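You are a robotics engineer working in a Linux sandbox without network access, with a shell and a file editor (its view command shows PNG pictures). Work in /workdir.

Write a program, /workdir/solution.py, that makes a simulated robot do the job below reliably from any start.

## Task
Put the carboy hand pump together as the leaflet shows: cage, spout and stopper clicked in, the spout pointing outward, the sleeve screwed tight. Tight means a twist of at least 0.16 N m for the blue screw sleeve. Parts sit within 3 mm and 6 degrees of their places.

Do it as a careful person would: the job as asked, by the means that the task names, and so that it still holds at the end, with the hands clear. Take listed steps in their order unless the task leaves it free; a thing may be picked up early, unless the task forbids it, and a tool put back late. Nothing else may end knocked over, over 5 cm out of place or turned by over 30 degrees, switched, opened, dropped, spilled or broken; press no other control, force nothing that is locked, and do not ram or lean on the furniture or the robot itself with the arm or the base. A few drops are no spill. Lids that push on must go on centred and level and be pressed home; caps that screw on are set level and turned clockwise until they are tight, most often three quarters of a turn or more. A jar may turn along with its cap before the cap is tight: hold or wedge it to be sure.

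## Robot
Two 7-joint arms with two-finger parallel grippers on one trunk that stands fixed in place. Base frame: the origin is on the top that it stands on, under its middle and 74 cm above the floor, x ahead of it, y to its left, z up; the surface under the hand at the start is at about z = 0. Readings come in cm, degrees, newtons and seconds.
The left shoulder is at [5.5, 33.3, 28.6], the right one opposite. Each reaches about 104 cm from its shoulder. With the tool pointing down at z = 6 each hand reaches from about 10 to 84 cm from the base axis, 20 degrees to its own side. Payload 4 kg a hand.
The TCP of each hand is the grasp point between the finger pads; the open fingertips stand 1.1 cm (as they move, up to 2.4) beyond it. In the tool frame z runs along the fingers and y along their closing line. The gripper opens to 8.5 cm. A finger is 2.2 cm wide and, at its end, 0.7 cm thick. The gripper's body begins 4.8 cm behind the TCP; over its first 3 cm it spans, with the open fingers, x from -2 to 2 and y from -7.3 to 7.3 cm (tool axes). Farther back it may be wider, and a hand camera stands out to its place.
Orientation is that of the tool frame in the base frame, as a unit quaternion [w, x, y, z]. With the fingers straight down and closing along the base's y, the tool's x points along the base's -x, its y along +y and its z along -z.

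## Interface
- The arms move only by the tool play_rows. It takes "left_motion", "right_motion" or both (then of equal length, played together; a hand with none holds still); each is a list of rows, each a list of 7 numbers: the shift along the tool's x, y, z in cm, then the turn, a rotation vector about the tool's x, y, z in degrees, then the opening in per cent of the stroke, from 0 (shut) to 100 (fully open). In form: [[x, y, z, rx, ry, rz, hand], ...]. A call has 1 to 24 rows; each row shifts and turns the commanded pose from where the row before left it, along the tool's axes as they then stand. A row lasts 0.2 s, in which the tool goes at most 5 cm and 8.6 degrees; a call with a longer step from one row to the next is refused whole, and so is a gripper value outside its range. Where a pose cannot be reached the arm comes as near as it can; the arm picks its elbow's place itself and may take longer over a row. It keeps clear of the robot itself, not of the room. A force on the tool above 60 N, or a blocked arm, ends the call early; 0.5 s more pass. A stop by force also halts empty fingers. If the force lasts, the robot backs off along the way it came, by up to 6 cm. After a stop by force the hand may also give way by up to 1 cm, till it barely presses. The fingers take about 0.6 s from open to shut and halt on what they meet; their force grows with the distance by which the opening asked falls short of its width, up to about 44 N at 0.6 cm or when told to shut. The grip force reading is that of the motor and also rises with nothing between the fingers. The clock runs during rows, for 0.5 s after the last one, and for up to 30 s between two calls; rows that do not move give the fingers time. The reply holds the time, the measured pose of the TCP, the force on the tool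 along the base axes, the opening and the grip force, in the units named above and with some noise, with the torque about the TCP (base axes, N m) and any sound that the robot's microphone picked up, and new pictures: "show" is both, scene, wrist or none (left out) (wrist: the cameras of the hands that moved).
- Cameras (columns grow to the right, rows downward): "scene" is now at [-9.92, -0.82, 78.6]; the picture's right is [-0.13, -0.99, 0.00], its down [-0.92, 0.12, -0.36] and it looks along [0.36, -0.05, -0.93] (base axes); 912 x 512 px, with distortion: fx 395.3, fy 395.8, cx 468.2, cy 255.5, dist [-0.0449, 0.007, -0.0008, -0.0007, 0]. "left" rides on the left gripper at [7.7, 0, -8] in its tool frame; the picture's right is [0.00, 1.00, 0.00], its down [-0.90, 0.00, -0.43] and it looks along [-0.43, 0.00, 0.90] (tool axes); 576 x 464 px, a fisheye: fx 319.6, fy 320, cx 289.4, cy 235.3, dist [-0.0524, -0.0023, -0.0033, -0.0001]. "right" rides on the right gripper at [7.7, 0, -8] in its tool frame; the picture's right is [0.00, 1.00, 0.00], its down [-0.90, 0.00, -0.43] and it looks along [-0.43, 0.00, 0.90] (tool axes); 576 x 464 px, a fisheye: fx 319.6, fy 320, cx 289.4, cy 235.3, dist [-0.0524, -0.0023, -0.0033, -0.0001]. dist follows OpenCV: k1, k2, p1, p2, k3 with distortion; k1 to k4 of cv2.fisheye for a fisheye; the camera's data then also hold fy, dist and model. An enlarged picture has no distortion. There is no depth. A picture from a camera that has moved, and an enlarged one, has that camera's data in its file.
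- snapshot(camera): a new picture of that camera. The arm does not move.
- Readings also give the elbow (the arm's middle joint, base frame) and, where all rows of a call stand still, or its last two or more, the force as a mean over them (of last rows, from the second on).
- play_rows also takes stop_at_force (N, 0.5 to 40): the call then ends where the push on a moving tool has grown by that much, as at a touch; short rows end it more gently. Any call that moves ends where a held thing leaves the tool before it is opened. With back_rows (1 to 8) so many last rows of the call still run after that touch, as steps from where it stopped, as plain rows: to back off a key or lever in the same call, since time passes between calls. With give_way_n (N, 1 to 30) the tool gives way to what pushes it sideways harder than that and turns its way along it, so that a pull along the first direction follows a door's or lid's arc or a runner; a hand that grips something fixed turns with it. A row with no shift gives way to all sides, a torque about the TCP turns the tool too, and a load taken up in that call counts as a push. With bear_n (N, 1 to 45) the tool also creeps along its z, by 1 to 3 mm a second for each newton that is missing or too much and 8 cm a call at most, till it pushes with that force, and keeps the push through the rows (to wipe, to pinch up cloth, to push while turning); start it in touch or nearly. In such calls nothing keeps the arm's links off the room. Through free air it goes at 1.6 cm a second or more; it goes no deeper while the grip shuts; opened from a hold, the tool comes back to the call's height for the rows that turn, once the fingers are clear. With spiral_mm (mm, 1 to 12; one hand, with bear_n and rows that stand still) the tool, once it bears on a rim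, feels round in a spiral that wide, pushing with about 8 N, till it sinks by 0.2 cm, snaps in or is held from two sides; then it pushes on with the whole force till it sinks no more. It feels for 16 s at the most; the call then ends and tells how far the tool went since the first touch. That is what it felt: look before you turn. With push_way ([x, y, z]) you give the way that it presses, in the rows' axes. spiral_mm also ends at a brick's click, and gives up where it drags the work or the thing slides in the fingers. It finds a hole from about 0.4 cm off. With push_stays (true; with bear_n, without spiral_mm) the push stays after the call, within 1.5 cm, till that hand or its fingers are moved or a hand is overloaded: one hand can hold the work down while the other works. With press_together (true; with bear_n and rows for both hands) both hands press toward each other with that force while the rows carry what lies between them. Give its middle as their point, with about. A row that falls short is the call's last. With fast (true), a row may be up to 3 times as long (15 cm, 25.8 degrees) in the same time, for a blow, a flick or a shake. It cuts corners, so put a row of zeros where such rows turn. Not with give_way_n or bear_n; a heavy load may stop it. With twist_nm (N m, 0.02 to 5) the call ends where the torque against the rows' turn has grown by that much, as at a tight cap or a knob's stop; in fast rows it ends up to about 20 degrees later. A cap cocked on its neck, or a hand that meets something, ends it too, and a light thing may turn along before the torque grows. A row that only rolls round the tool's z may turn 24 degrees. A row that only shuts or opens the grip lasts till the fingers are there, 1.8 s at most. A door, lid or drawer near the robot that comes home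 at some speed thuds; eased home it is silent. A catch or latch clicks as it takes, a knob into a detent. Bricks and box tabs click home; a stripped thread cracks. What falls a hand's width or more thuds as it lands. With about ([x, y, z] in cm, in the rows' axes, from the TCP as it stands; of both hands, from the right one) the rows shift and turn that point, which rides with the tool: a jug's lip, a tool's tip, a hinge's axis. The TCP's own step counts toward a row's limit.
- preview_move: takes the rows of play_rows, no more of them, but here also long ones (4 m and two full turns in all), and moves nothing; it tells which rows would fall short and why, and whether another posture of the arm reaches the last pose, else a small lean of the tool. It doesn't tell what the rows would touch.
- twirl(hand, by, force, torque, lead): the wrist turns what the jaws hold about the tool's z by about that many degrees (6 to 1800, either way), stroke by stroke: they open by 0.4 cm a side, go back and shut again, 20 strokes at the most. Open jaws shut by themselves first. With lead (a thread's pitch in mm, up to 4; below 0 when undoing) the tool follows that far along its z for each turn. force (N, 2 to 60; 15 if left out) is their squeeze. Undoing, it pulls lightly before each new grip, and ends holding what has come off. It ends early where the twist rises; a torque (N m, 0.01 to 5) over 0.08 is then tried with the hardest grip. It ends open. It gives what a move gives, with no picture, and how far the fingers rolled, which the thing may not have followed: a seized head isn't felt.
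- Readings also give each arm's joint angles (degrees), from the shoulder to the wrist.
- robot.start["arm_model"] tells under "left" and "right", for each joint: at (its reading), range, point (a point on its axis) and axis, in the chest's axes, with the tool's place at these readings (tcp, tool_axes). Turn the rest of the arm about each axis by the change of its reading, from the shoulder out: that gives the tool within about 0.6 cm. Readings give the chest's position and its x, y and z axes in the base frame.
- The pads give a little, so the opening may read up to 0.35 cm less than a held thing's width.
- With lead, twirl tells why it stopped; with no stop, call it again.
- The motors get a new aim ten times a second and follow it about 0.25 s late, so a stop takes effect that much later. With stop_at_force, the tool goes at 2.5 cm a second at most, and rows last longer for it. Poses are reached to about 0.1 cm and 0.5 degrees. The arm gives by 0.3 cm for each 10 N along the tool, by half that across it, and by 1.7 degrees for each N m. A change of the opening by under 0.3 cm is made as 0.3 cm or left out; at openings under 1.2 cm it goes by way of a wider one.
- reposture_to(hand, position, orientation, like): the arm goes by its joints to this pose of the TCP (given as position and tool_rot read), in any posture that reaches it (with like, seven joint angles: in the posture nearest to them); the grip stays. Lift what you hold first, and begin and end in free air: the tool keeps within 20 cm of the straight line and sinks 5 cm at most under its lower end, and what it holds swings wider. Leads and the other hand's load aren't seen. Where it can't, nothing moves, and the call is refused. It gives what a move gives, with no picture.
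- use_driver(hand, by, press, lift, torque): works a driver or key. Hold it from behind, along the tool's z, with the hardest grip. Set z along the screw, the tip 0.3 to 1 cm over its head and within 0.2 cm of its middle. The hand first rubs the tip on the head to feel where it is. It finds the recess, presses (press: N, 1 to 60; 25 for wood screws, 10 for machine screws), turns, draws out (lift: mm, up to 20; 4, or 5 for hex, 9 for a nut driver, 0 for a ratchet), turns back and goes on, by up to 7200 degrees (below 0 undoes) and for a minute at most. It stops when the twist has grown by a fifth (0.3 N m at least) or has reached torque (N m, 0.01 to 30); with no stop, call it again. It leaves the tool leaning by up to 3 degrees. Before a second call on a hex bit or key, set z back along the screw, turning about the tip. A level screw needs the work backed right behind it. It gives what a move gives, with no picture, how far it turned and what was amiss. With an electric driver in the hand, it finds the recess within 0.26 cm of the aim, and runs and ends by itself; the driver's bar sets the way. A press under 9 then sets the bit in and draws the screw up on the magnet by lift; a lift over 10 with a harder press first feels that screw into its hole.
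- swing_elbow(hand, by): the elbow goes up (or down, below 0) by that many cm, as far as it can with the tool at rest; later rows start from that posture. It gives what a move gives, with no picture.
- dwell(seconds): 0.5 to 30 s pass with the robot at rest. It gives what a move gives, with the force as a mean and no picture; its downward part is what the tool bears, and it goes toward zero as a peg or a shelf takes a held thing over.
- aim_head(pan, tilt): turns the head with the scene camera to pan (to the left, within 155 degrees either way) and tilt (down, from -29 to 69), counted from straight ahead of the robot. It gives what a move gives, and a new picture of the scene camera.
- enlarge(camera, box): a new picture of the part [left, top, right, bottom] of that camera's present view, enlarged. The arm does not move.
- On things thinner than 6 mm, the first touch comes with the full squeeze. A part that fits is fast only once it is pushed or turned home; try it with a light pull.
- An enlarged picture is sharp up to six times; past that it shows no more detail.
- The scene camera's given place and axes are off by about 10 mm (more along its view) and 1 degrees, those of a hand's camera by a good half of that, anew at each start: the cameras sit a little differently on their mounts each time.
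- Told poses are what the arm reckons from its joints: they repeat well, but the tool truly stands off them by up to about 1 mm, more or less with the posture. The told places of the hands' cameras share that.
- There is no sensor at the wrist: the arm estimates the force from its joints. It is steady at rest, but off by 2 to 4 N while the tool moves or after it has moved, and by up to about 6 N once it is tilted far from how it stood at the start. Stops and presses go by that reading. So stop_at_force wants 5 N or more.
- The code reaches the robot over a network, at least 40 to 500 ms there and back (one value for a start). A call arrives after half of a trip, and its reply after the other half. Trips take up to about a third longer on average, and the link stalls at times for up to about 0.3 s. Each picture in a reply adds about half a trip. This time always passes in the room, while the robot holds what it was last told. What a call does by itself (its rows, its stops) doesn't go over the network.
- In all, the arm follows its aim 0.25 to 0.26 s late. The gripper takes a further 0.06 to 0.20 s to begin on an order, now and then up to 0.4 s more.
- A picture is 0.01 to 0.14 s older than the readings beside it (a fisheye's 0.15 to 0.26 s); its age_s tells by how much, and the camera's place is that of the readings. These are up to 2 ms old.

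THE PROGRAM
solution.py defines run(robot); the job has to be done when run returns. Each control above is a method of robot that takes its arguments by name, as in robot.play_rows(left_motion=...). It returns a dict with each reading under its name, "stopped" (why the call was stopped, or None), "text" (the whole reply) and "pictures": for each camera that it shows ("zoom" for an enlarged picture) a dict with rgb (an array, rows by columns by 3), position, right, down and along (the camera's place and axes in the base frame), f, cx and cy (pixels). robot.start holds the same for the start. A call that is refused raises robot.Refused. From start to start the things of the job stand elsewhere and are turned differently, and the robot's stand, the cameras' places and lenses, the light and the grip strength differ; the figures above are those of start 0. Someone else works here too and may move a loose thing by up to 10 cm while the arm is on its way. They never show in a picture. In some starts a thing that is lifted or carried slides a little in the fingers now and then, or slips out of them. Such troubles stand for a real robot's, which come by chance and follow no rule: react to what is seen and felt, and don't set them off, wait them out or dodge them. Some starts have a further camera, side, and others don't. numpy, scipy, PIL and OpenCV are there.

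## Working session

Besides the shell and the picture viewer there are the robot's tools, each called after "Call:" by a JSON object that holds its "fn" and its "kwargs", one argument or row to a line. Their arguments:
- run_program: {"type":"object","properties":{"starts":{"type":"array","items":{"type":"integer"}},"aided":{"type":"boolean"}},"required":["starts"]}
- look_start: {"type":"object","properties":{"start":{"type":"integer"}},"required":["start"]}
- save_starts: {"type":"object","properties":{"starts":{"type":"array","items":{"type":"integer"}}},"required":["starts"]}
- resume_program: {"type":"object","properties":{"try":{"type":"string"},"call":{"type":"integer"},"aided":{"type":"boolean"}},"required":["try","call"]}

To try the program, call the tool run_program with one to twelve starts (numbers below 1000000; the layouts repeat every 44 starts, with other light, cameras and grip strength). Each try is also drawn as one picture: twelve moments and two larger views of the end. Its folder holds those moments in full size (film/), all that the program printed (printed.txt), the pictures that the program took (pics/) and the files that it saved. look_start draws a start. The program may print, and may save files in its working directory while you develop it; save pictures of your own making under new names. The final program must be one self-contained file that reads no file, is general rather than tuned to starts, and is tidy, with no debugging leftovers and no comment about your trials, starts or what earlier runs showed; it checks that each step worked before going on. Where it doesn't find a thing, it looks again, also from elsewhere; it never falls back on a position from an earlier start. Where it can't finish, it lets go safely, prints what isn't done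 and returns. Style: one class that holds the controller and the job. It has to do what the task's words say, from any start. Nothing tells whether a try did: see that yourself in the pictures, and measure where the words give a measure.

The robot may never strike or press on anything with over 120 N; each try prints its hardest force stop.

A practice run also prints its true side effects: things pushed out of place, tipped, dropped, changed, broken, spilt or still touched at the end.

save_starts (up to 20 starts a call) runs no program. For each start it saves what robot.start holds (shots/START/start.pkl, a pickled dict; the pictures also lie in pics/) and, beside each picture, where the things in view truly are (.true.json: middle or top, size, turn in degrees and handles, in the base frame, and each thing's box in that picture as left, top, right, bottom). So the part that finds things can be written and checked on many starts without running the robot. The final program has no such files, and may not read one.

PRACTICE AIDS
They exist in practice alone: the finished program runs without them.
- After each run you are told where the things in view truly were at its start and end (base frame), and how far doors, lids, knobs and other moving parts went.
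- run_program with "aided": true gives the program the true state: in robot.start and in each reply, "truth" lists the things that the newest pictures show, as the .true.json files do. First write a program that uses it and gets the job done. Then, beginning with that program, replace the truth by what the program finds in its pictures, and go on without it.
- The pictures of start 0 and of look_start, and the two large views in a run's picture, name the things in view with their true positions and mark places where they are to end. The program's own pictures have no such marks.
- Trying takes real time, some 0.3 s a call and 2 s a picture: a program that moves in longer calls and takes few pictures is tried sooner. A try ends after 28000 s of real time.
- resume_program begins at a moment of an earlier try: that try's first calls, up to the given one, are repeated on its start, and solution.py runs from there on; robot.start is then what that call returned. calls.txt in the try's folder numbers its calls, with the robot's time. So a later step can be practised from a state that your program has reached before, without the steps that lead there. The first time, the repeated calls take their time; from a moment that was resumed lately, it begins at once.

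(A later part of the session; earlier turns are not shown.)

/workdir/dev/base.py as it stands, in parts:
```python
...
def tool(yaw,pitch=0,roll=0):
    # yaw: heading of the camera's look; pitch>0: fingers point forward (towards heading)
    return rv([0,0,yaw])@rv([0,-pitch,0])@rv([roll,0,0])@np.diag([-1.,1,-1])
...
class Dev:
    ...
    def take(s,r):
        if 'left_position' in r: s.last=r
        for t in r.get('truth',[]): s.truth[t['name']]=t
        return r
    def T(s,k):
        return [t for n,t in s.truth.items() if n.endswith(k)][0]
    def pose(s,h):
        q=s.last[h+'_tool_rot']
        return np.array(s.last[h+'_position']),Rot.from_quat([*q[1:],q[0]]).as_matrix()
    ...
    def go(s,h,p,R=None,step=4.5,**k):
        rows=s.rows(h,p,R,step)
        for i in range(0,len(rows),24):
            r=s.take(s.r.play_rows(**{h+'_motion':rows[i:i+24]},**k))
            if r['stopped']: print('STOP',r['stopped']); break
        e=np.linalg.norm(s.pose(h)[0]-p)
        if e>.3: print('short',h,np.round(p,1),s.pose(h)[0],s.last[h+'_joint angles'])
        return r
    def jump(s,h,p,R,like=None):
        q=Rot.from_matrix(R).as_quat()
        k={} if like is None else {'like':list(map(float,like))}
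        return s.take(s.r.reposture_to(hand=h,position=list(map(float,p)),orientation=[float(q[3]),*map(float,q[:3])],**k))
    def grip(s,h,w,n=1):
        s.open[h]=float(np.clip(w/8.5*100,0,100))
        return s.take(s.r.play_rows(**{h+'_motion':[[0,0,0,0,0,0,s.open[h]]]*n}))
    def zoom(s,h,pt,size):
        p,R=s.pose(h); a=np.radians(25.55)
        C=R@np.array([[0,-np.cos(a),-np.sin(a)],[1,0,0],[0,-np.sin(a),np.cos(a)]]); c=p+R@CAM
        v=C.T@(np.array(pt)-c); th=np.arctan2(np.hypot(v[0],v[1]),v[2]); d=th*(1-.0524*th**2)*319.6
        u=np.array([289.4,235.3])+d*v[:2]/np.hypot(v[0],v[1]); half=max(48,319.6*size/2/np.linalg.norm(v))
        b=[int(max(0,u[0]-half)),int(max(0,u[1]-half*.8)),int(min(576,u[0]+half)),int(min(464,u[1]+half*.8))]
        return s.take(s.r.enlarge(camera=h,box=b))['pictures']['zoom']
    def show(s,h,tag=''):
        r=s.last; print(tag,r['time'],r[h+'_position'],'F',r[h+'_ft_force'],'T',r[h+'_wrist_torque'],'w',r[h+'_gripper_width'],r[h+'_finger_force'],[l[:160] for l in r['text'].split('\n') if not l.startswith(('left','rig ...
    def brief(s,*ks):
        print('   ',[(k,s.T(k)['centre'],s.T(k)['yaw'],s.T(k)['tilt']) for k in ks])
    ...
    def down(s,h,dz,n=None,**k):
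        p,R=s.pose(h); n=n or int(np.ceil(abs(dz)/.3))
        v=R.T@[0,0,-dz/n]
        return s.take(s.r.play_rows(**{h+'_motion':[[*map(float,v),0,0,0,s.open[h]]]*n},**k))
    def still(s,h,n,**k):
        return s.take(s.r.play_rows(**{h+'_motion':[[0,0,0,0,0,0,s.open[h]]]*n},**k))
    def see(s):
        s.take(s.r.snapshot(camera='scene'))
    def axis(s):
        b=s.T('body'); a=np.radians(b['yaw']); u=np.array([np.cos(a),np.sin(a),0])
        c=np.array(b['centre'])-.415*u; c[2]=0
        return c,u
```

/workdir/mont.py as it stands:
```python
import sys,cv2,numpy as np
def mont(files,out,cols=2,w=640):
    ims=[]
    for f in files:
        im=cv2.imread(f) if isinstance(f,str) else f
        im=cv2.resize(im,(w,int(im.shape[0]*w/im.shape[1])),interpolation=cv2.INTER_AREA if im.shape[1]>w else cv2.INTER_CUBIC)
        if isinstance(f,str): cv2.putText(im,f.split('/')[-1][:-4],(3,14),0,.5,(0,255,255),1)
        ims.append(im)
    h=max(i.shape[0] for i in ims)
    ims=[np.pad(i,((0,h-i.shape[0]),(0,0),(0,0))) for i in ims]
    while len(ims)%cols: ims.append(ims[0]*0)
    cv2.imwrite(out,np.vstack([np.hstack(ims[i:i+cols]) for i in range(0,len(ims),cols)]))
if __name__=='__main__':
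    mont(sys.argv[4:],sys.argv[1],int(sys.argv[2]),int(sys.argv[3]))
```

Call:
{"fn": "resume_program", "kwargs": {
  "try": "012_start6",
  "call": 185,
  "aided": true
}}

```text
start 6: the program ran to its end; ended at 424 s after 97 calls; force stops 0; side effects: cp body is still touched; cp sleeve is still touched; picture: runs/013_start6/film.png
truly, at the start (base frame, cm): hand pump body middle [30.2, 1.5, 3.7], turned 115.0 degrees; red mushroom valve middle [26.1, 26.2, 1.4], turned 109.0 degrees; pale blue bellows middle [34.9, 30.5, 2.7], turned -173.0 degrees; white push top middle [22.2, -14.7, 2.3], turned -32.0 degrees; white valve cage middle [21.8, 27.0, 1.7], turned 80.0 degrees; blue screw sleeve middle [34.6, -17.3, 3.1], turned -12.0 degrees; white spout middle [30.7, -24.1, 4.6], turned 2.0 degrees; red vent stopper middle [23.2, -23.4, 1.2], turned 23.0 degrees; hand pump leaflet middle [53.7, 5.2, 13.3], turned -87.0 degrees; valve parts tray middle [28.7, 28.2, 0.7], turned -91.0 degrees; spout parts tray middle [29.2, -19.4, 2.5], turned -88.0 degrees
truly, at the end (base frame, cm): hand pump body middle [31.3, -0.1, 4.9], turned 109.0 degrees; white push top middle [32.4, -3.7, 11.9], turned -35.0 degrees; blue screw sleeve middle [32.0, -2.4, 9.3], turned -16.0 degrees; white spout middle [30.7, -24.1, 4.6], turned 2.0 degrees; red vent stopper middle [23.2, -23.2, 1.2], turned 74.0 degrees; spout parts tray middle [29.2, -19.4, 2.5], turned -88.0 degrees; hand pump leaflet middle [53.7, 5.2, 13.3], turned -87.0 degrees; valve parts tray middle [28.7, 28.2, 0.7], turned -91.0 degrees
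[-83.2, -71.9, -79.8, 109.5, -69.6, 93.2, -111.2]
[5.3, 29.8, 13.5, 117.4, -49.5, 69.7, -28.9]
hold 321.4 [32.7, -4.68, 5.84] F [-0.2, -0.4, 2.2] T [-0.14, -0.2, -0.08] w 1.61 38.2 []
[15.2, 44.4, 3.7, 125.7, -74.5, 49.7, -12.1]
    [('sleeve', [30.5, 1.1, 8.7], 85.0, 0), ('body', [30.3, 1.4, 3.7], 111.0, 0)]
0 -60.1 Tz 0.08 Fo [-0.8, -0.2, 2.6] 79.0 8.7 111.0 False
1 -66.1 Tz 0.01 Fo [-0.9, -0.1, 2.5] 73.0 8.7 111.0 False
2 -72.2 Tz 0.0 Fo [-0.5, -0.3, 2.5] 67.0 8.7 111.0 False
3 -77.9 Tz -0.15 Fo [0.2, -0.1, 2.4] 61.0 8.7 111.0 False
4 -84.2 Tz 0.02 Fo [0.1, -0.2, 2.5] 55.0 8.7 111.0 False
5 -89.8 Tz -0.21 Fo [0.4, -0.3, 2.5] 49.0 8.7 111.0 False
6 -96.2 Tz -0.07 Fo [0.2, 0.0, 3.3] 43.0 8.7 111.0 False
7 -102.0 Tz -0.09 Fo [0.2, 0.8, 2.8] 37.0 8.7 111.0 False
8 -108.0 Tz -0.03 Fo [-0.3, 0.5, 2.6] 31.0 8.7 111.0 False
9 -113.8 Tz 0.09 Fo [0.9, 0.2, 2.4] 25.0 8.7 110.0 False
10 -120.0 Tz 0.02 Fo [0.6, 0.3, 3.5] 19.0 8.7 110.0 False
11 -126.0 Tz -0.05 Fo [0.5, 0.2, 2.4] 13.0 8.7 110.0 False
12 -131.8 Tz -0.08 Fo [1.0, 0.7, 3.1] 7.0 8.7 110.0 False
13 -137.9 Tz 0.07 Fo [0.4, 0.2, 2.9] 1.0 8.7 110.0 False
14 -144.0 Tz 0.19 Fo [1.0, -0.1, 3.5] -5.0 8.7 110.0 False
15 -149.4 Tz 0.36 Fo [0.2, -2.1, 3.6] -10.0 8.7 110.0 False
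16 -155.4 Tz -0.01 Fo [0.1, -2.5, 2.3] -16.0 8.7 110.0 False
17 -161.2 Tz 0.3 Fo [-3.0, -3.6, 2.0] -22.0 8.7 105.0 False
18 -167.1 Tz 0.46 Fo [-6.0, -3.5, 2.0] -28.0 8.7 99.0 False
19 -173.2 Tz 0.17 Fo [-4.1, -1.9, 1.7] -29.0 8.7 98.0 False
20 -178.6 Tz 0.61 Fo [-6.0, -2.0, 2.1] -32.0 8.8 95.0 False
21 176.4 Tz 1.03 Fo [-7.6, -2.8, 2.6] -37.0 8.8 90.0 False
22 170.2 Tz 0.99 Fo [-8.5, -3.6, 3.4] -40.0 8.8 87.0 False
23 164.3 Tz 0.8 Fo [-6.2, -5.2, 3.7] -40.0 8.8 87.0 False
24 157.4 Tz 0.56 Fo [-4.1, -6.8, 3.8] -39.0 8.8 88.0 False
25 151.9 Tz 0.87 Fo [-4.1, -9.2, 3.1] -40.0 8.8 87.0 False
26 145.3 Tz 0.5 Fo [-1.8, -12.5, 1.5] -37.0 8.8 90.0 False
27 138.8 Tz 0.32 Fo [1.4, -14.4, 1.3] -33.0 8.9 94.0 False
28 132.4 Tz -0.01 Fo [3.1, -16.3, 1.4] -29.0 9.0 97.0 False
29 127.2 Tz 0.19 Fo [2.8, -18.2, 1.3] -29.0 9.1 97.0 False
30 120.2 Tz 0.02 Fo [3.5, -17.6, -2.5] -21.0 9.3 103.0 False
31 114.5 Tz -0.02 Fo [3.4, -17.1, -3.1] -20.0 9.3 104.0 False
32 108.2 Tz 0.01 Fo [3.3, -16.3, -3.6] -19.0 9.3 105.0 False
33 102.6 Tz -0.11 Fo [3.5, -15.9, -4.0] -18.0 9.3 106.0 False
34 96.2 Tz -0.09 Fo [3.4, -14.9, -4.5] -17.0 9.3 108.0 False
35 90.5 Tz -0.14 Fo [-0.1, -1.7, 1.5] -16.0 9.3 109.0 False
```

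```bash
cd /workdir; R=$(ls -d runs/* | tail -1); echo $R; cut -c1-300 $R/printed.txt | head -9
```

```text
runs/013_start6
[-83.2, -71.9, -79.8, 109.5, -69.6, 93.2, -111.2]
[5.3, 29.8, 13.5, 117.4, -49.5, 69.7, -28.9]
hold 321.4 [32.7, -4.68, 5.84] F [-0.2, -0.4, 2.2] T [-0.14, -0.2, -0.08] w 1.61 38.2 []
[15.2, 44.4, 3.7, 125.7, -74.5, 49.7, -12.1]
    [('sleeve', [30.5, 1.1, 8.7], 85.0, 0), ('body', [30.3, 1.4, 3.7], 111.0, 0)]
0 -60.1 Tz 0.08 Fo [-0.8, -0.2, 2.6] 79.0 8.7 111.0 False
1 -66.1 Tz 0.01 Fo [-0.9, -0.1, 2.5] 73.0 8.7 111.0 False
2 -72.2 Tz 0.0 Fo [-0.5, -0.3, 2.5] 67.0 8.7 111.0 False
3 -77.9 Tz -0.15 Fo [0.2, -0.1, 2.4] 61.0 8.7 111.0 False
```

```bash
cd /workdir/dev; cat > e9.py <<'E'
def run(robot):
    d=Dev(robot); h='left'; d.open[h]=0; log=[]
    def roll(a,n,dz=0,**k):
        r=d.take(robot.play_rows(left_motion=[[0,0,dz/n,0,0,a/n,d.open[h]]]*n,**k)); return r
    def Z(pt,size,tag): log.append((tag,h,d.zoom(h,pt,size),{k:v for k,v in d.last.items() if k!='pictures'},dict(d.truth)))
    d.grip(h,7.2); roll(-240,10); d.grip(h,0); roll(200,20,bear_n=8); d.show(h,'a'); d.see(); d.brief('sleeve','body')
    for i in range(4):
        roll(10,3,bear_n=25,push_stays=True); d.show(h,'b')
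    d.see(); d.brief('sleeve','body')
    d.down(h,-.5,2); d.grip(h,7.5); d.down(h,-8,3); a,u=d.axis()
    for yaw in (120,60):
        d.jump(h,a+[0,0,20],tool(yaw)); Z(a+[0,0,7],16,'pump')
    d.grip(h,3); c=np.array(d.T('spout')['centre']); s=np.array([27.55,-24.2,0])
    Y=tool(2); d.jump(h,s+[0,0,18],Y); d.go(h,s+[0,0,14],Y); Z(c,12,'spout'); st=np.array(d.T('stopper')['centre']); Z(st,4,'stopper')
    d.go(h,s+[0,0,5.6],Y,step=2); d.grip(h,0); d.show(h,'spout'); Z(s+[0,0,4],10,'spoutheld'); off=5.1
    d.go(h,s+[0,0,20]); d.see(); a,u=d.axis(); b=d.T('body')['yaw']; t=a+u*5.44
    d.go(h,t+[0,0,22],tool(b)); d.go(h,t+[0,0,off+7.2]); d.see(); d.brief('spout','body'); robot.snapshot(camera=h); print(d.last['left_joint angles'])
    d.down(h,3.2,n=16,stop_at_force=6); d.show(h,'touch'); print('bottom',d.pose(h)[0][2]-off)
    for f in (10,15,20,25,30,35,40,45):
        r=d.still(h,3,bear_n=f); d.show(h,f'bear{f}'); d.see(); d.brief('spout','body')
        if 'heard' in r['text']: break
    d.grip(h,3); d.go(h,t+[0,0,22]); d.see(); d.brief('spout','body')
    d.go(h,st+[0,0,22],tool(60)); d.go(h,st+[0,0,8],tool(74,10)); d.see(); st=np.array(d.T('stopper')['centre']); Z(st,4,'stopper'); d.go(h,st+[0,0,8],tool(120,10)); Z(st,4,'stopper'); d.go(h,st+[0,0,8],tool(164,-10)); Z(st,4,'stopper')
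    pickle.dump(log,open('log.pkl','wb'))
E
cat base.py e9.py > ../solution.py
```

```text
(no output)
```

Call:
{"fn": "resume_program", "kwargs": {
  "try": "012_start6",
  "call": 185,
  "aided": true
}}

```text
start 6: the program ran to its end; ended at 380 s after 51 calls; force stops 0; side effects: none; picture: runs/014_start6/film.png
truly, at the start (base frame, cm): hand pump body middle [30.2, 1.5, 3.7], turned 115.0 degrees; red mushroom valve middle [26.1, 26.2, 1.4], turned 109.0 degrees; pale blue bellows middle [34.9, 30.5, 2.7], turned -173.0 degrees; white push top middle [22.2, -14.7, 2.3], turned -32.0 degrees; white valve cage middle [21.8, 27.0, 1.7], turned 80.0 degrees; blue screw sleeve middle [34.6, -17.3, 3.1], turned -12.0 degrees; white spout middle [30.7, -24.1, 4.6], turned 2.0 degrees; red vent stopper middle [23.2, -23.4, 1.2], turned 23.0 degrees; hand pump leaflet middle [53.7, 5.2, 13.3], turned -87.0 degrees; valve parts tray middle [28.7, 28.2, 0.7], turned -91.0 degrees; spout parts tray middle [29.2, -19.4, 2.5], turned -88.0 degrees
truly, at the end (base frame, cm): hand pump body middle [30.9, 1.0, 3.7], turned -13.0 degrees; white push top middle [30.5, 1.1, 11.7], turned -155.0 degrees; blue screw sleeve middle [30.5, 1.0, 8.7], turned -133.0 degrees; white spout middle [38.9, -0.8, 8.5], turned -12.0 degrees; red vent stopper middle [23.2, -23.1, 1.2], turned 74.0 degrees; spout parts tray middle [29.2, -19.3, 2.5], turned -88.0 degrees; hand pump leaflet middle [53.7, 5.2, 13.3], turned -87.0 degrees
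a 311.6 [30.57, 1.1, 11.28] F [0.5, 0.2, 7.6] T [0.39, -0.1, 0.01] w 5.93 37.5 []
    [('sleeve', [30.6, 1.1, 8.7], -92.0, 0), ('body', [31.0, 1.2, 3.7], 13.0, 0)]
b 313.7 [30.72, 1.01, 11.22] F [-1.3, 0.5, 26.7] T [0.48, 0.2, 0.06] w 5.93 37.6 []
b 315.1 [30.8, 0.9, 11.21] F [1.2, -0.2, 22.8] T [0.06, 0.36, 0.12] w 5.93 37.2 []
b 316.7 [30.81, 0.85, 11.2] F [1.1, -2.0, 24.6] T [-0.02, 0.14, 0.26] w 5.93 37.1 []
b 318.4 [30.78, 0.81, 11.2] F [0.0, -1.0, 25.9] T [0.18, 0.15, 0.03] w 5.93 37.5 []
    [('sleeve', [30.8, 0.8, 8.7], -131.0, 0), ('body', [31.2, 0.7, 3.6], -11.0, 0)]
spout 342.8 [27.51, -24.18, 5.64] F [0.8, -1.6, 2.2] T [0.24, 0.0, -0.09] w 1.2 38.1 []
    [('spout', [39.2, -0.8, 11.3], -12.0, 0), ('body', [31.1, 0.8, 3.7], -11.0, 0)]
[21.4, 37.9, -40.6, 100.9, 30.5, 52.5, 115.9]
touch 354.6 [36.12, -0.22, 9.54] F [0.2, -2.0, 1.2] T [0.22, -0.16, 0.18] w 1.2 38.1 ["stopped in row 16 (left hand): the force on the tool changed by as much as was asked; the commanded pose now lies on the row's line, as far along as the tool go"]
bottom 4.4399999999999995
bear10 356.1 [36.15, -0.24, 9.51] F [1.2, -1.5, 10.1] T [0.35, 0.15, 0.19] w 1.2 38.4 []
    [('spout', [39.2, -0.9, 8.5], -12.0, 0), ('body', [31.1, 0.8, 3.7], -11.0, 1)]
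bear15 358.2 [36.19, -0.26, 9.48] F [0.7, -0.4, 14.4] T [0.22, 0.22, 0.14] w 1.2 37.6 []
    [('spout', [39.3, -0.9, 8.5], -12.0, 1), ('body', [31.2, 0.8, 3.7], -12.0, 1)]
bear20 360.2 [36.3, -0.34, 9.44] F [1.0, 0.7, 18.9] T [0.13, 0.21, 0.13] w 1.2 37.6 []
    [('spout', [39.4, -1.0, 8.4], -12.0, 2), ('body', [31.2, 0.8, 3.7], -12.0, 2)]
bear25 362.3 [36.47, -0.38, 9.26] F [2.8, 0.4, 24.1] T [0.04, 0.1, 0.07] w 1.2 37.9 ['heard: snap']
    [('spout', [39.6, -1.0, 8.1], -12.0, 3), ('body', [31.3, 0.7, 3.8], -12.0, 4)]
short left [36.  -0.2 22. ] [35.77  0.06 20.67] [17.9, 31.3, -46.0, 94.5, 24.6, 64.8, 120.7]
    [('spout', [38.9, -0.8, 8.5], -12.0, 0), ('body', [30.9, 1.0, 3.7], -13.0, 0)]
```

```bash
cd /workdir; R=$(ls -d runs/* | tail -1); echo $R; cut -c1-200 $R/printed.txt | head -14;  python3 mont.py m.png 4 450 $(ls $R/pics/*_zoom.png | tail -8)
```

```text
runs/014_start6
a 311.6 [30.57, 1.1, 11.28] F [0.5, 0.2, 7.6] T [0.39, -0.1, 0.01] w 5.93 37.5 []
    [('sleeve', [30.6, 1.1, 8.7], -92.0, 0), ('body', [31.0, 1.2, 3.7], 13.0, 0)]
b 313.7 [30.72, 1.01, 11.22] F [-1.3, 0.5, 26.7] T [0.48, 0.2, 0.06] w 5.93 37.6 []
b 315.1 [30.8, 0.9, 11.21] F [1.2, -0.2, 22.8] T [0.06, 0.36, 0.12] w 5.93 37.2 []
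b 316.7 [30.81, 0.85, 11.2] F [1.1, -2.0, 24.6] T [-0.02, 0.14, 0.26] w 5.93 37.1 []
b 318.4 [30.78, 0.81, 11.2] F [0.0, -1.0, 25.9] T [0.18, 0.15, 0.03] w 5.93 37.5 []
    [('sleeve', [30.8, 0.8, 8.7], -131.0, 0), ('body', [31.2, 0.7, 3.6], -11.0, 0)]
spout 342.8 [27.51, -24.18, 5.64] F [0.8, -1.6, 2.2] T [0.24, 0.0, -0.09] w 1.2 38.1 []
    [('spout', [39.2, -0.8, 11.3], -12.0, 0), ('body', [31.1, 0.8, 3.7], -11.0, 0)]
[21.4, 37.9, -40.6, 100.9, 30.5, 52.5, 115.9]
touch 354.6 [36.12, -0.22, 9.54] F [0.2, -2.0, 1.2] T [0.22, -0.16, 0.18] w 1.2 38.1 ["stopped in row 16 (left hand): the force on the tool changed by as much as was asked; the commanded pose now lies
bottom 4.4399999999999995
bear10 356.1 [36.15, -0.24, 9.51] F [1.2, -1.5, 10.1] T [0.35, 0.15, 0.19] w 1.2 38.4 []
    [('spout', [39.2, -0.9, 8.5], -12.0, 0), ('body', [31.1, 0.8, 3.7], -11.0, 1)]
```

View /workdir/m.png

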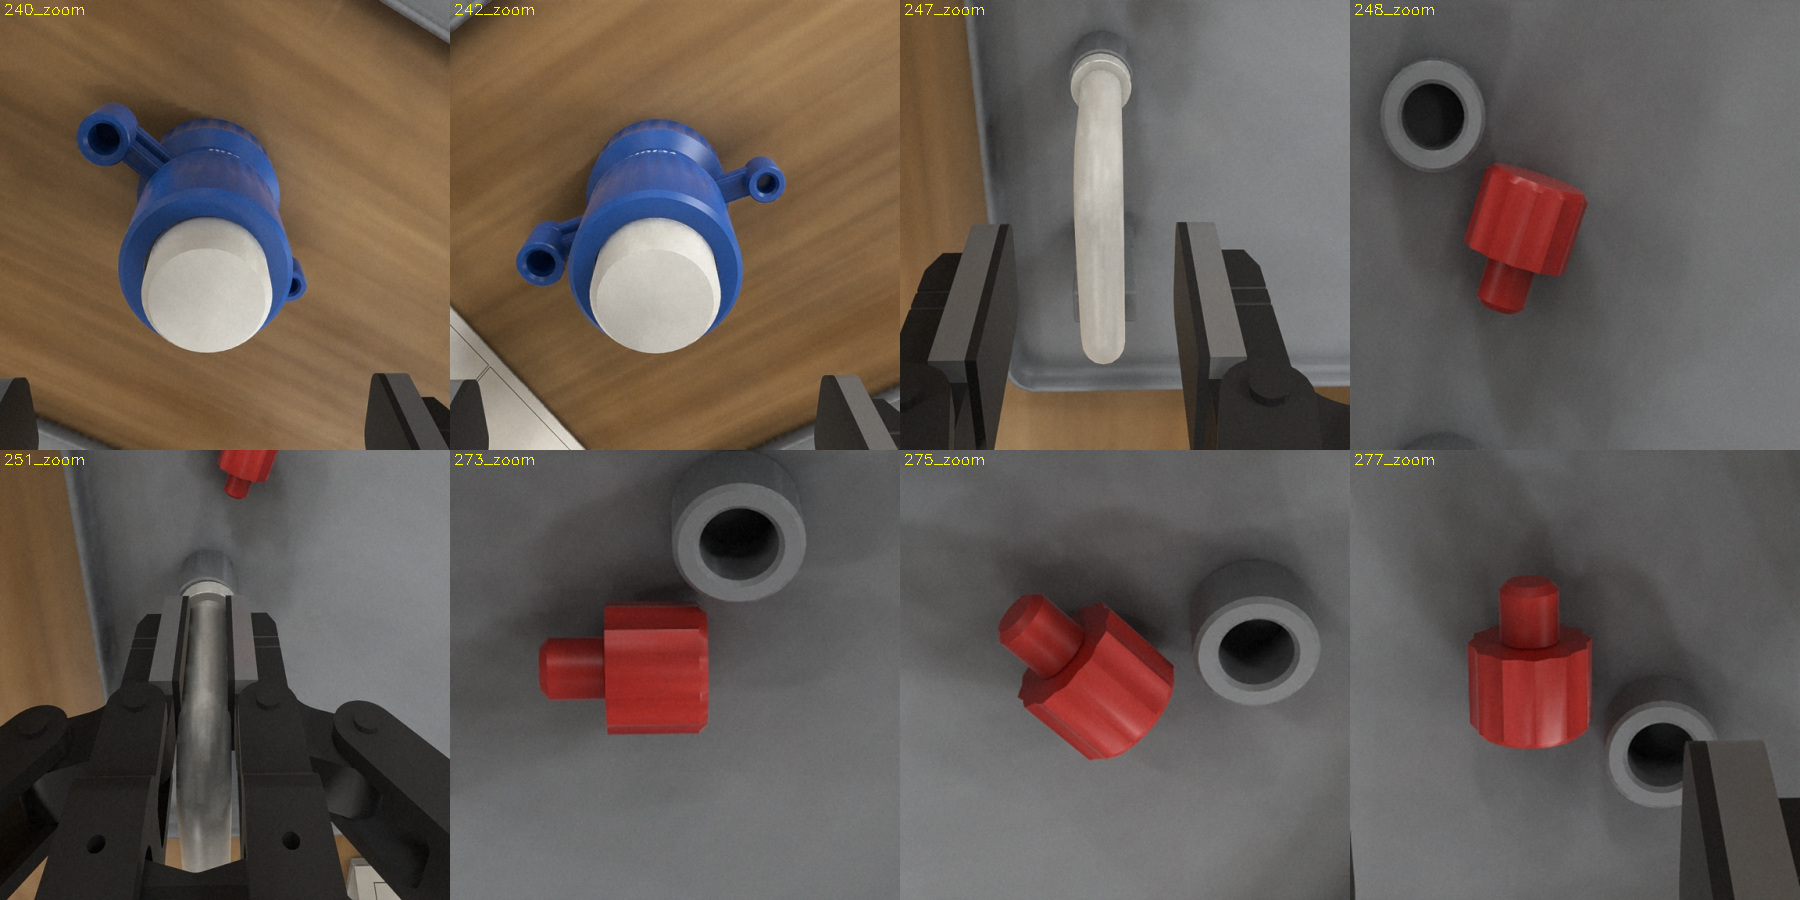

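```bash
cd /workdir/dev; cat > e10.py <<'E'
def run(robot):
    d=Dev(robot); log=[]
    def rec(tag,h,z): log.append((tag,h,z,{k:v for k,v in d.last.items() if k!='pictures'},dict(d.truth)))
    for h in ('left','right'):
        p,R=d.pose(h); d.go(h,[p[0],p[1],36])
    order=('left','right') if d.pose('left')[0][1]<14 else ('right','left')
    for h in order:
        s=1 if h=='left' else -1
        d.go(h,[33,s*17,34],tool(s*5))
    for h in order: rec('survey',h,d.take(robot.snapshot(camera=h))['pictures'][h])
    print(robot.preview_move(left_motion=[[0,0,-1,0,0,0,100]]))
    for k,sz in (('valve',6),('cage',7),('bellows',9),('top',9),('sleeve',11),('spout',14),('stopper',6),('body',17)):
        try: c=d.T(k)['centre']
        except IndexError: print('no',k); continue
        h='left' if c[1]>0 else 'right'
        rec('far_'+k,h,d.zoom(h,c,sz))
    for h,o,s in (('left','right',1),('right','left',-1)):
        d.go(o,[33,-s*40,40],tool(-s*30)); a,u=d.axis()
        for yaw,z,pitch in ((10,22,0),(95,13,0),(180,13,0),(95,15,-25)):
            R=tool(s*yaw,pitch); d.go(h,a+[0,0,4]-R[:,2]*(z-4),R); rec('cal',h,d.zoom(h,a+[0,0,4.5],15))
        d.go(h,a+[0,0,34],tool(s*30))
    pickle.dump(log,open('log.pkl','wb'))
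E
cat base.py e10.py > ../solution.py
```

```text
(no output)
```

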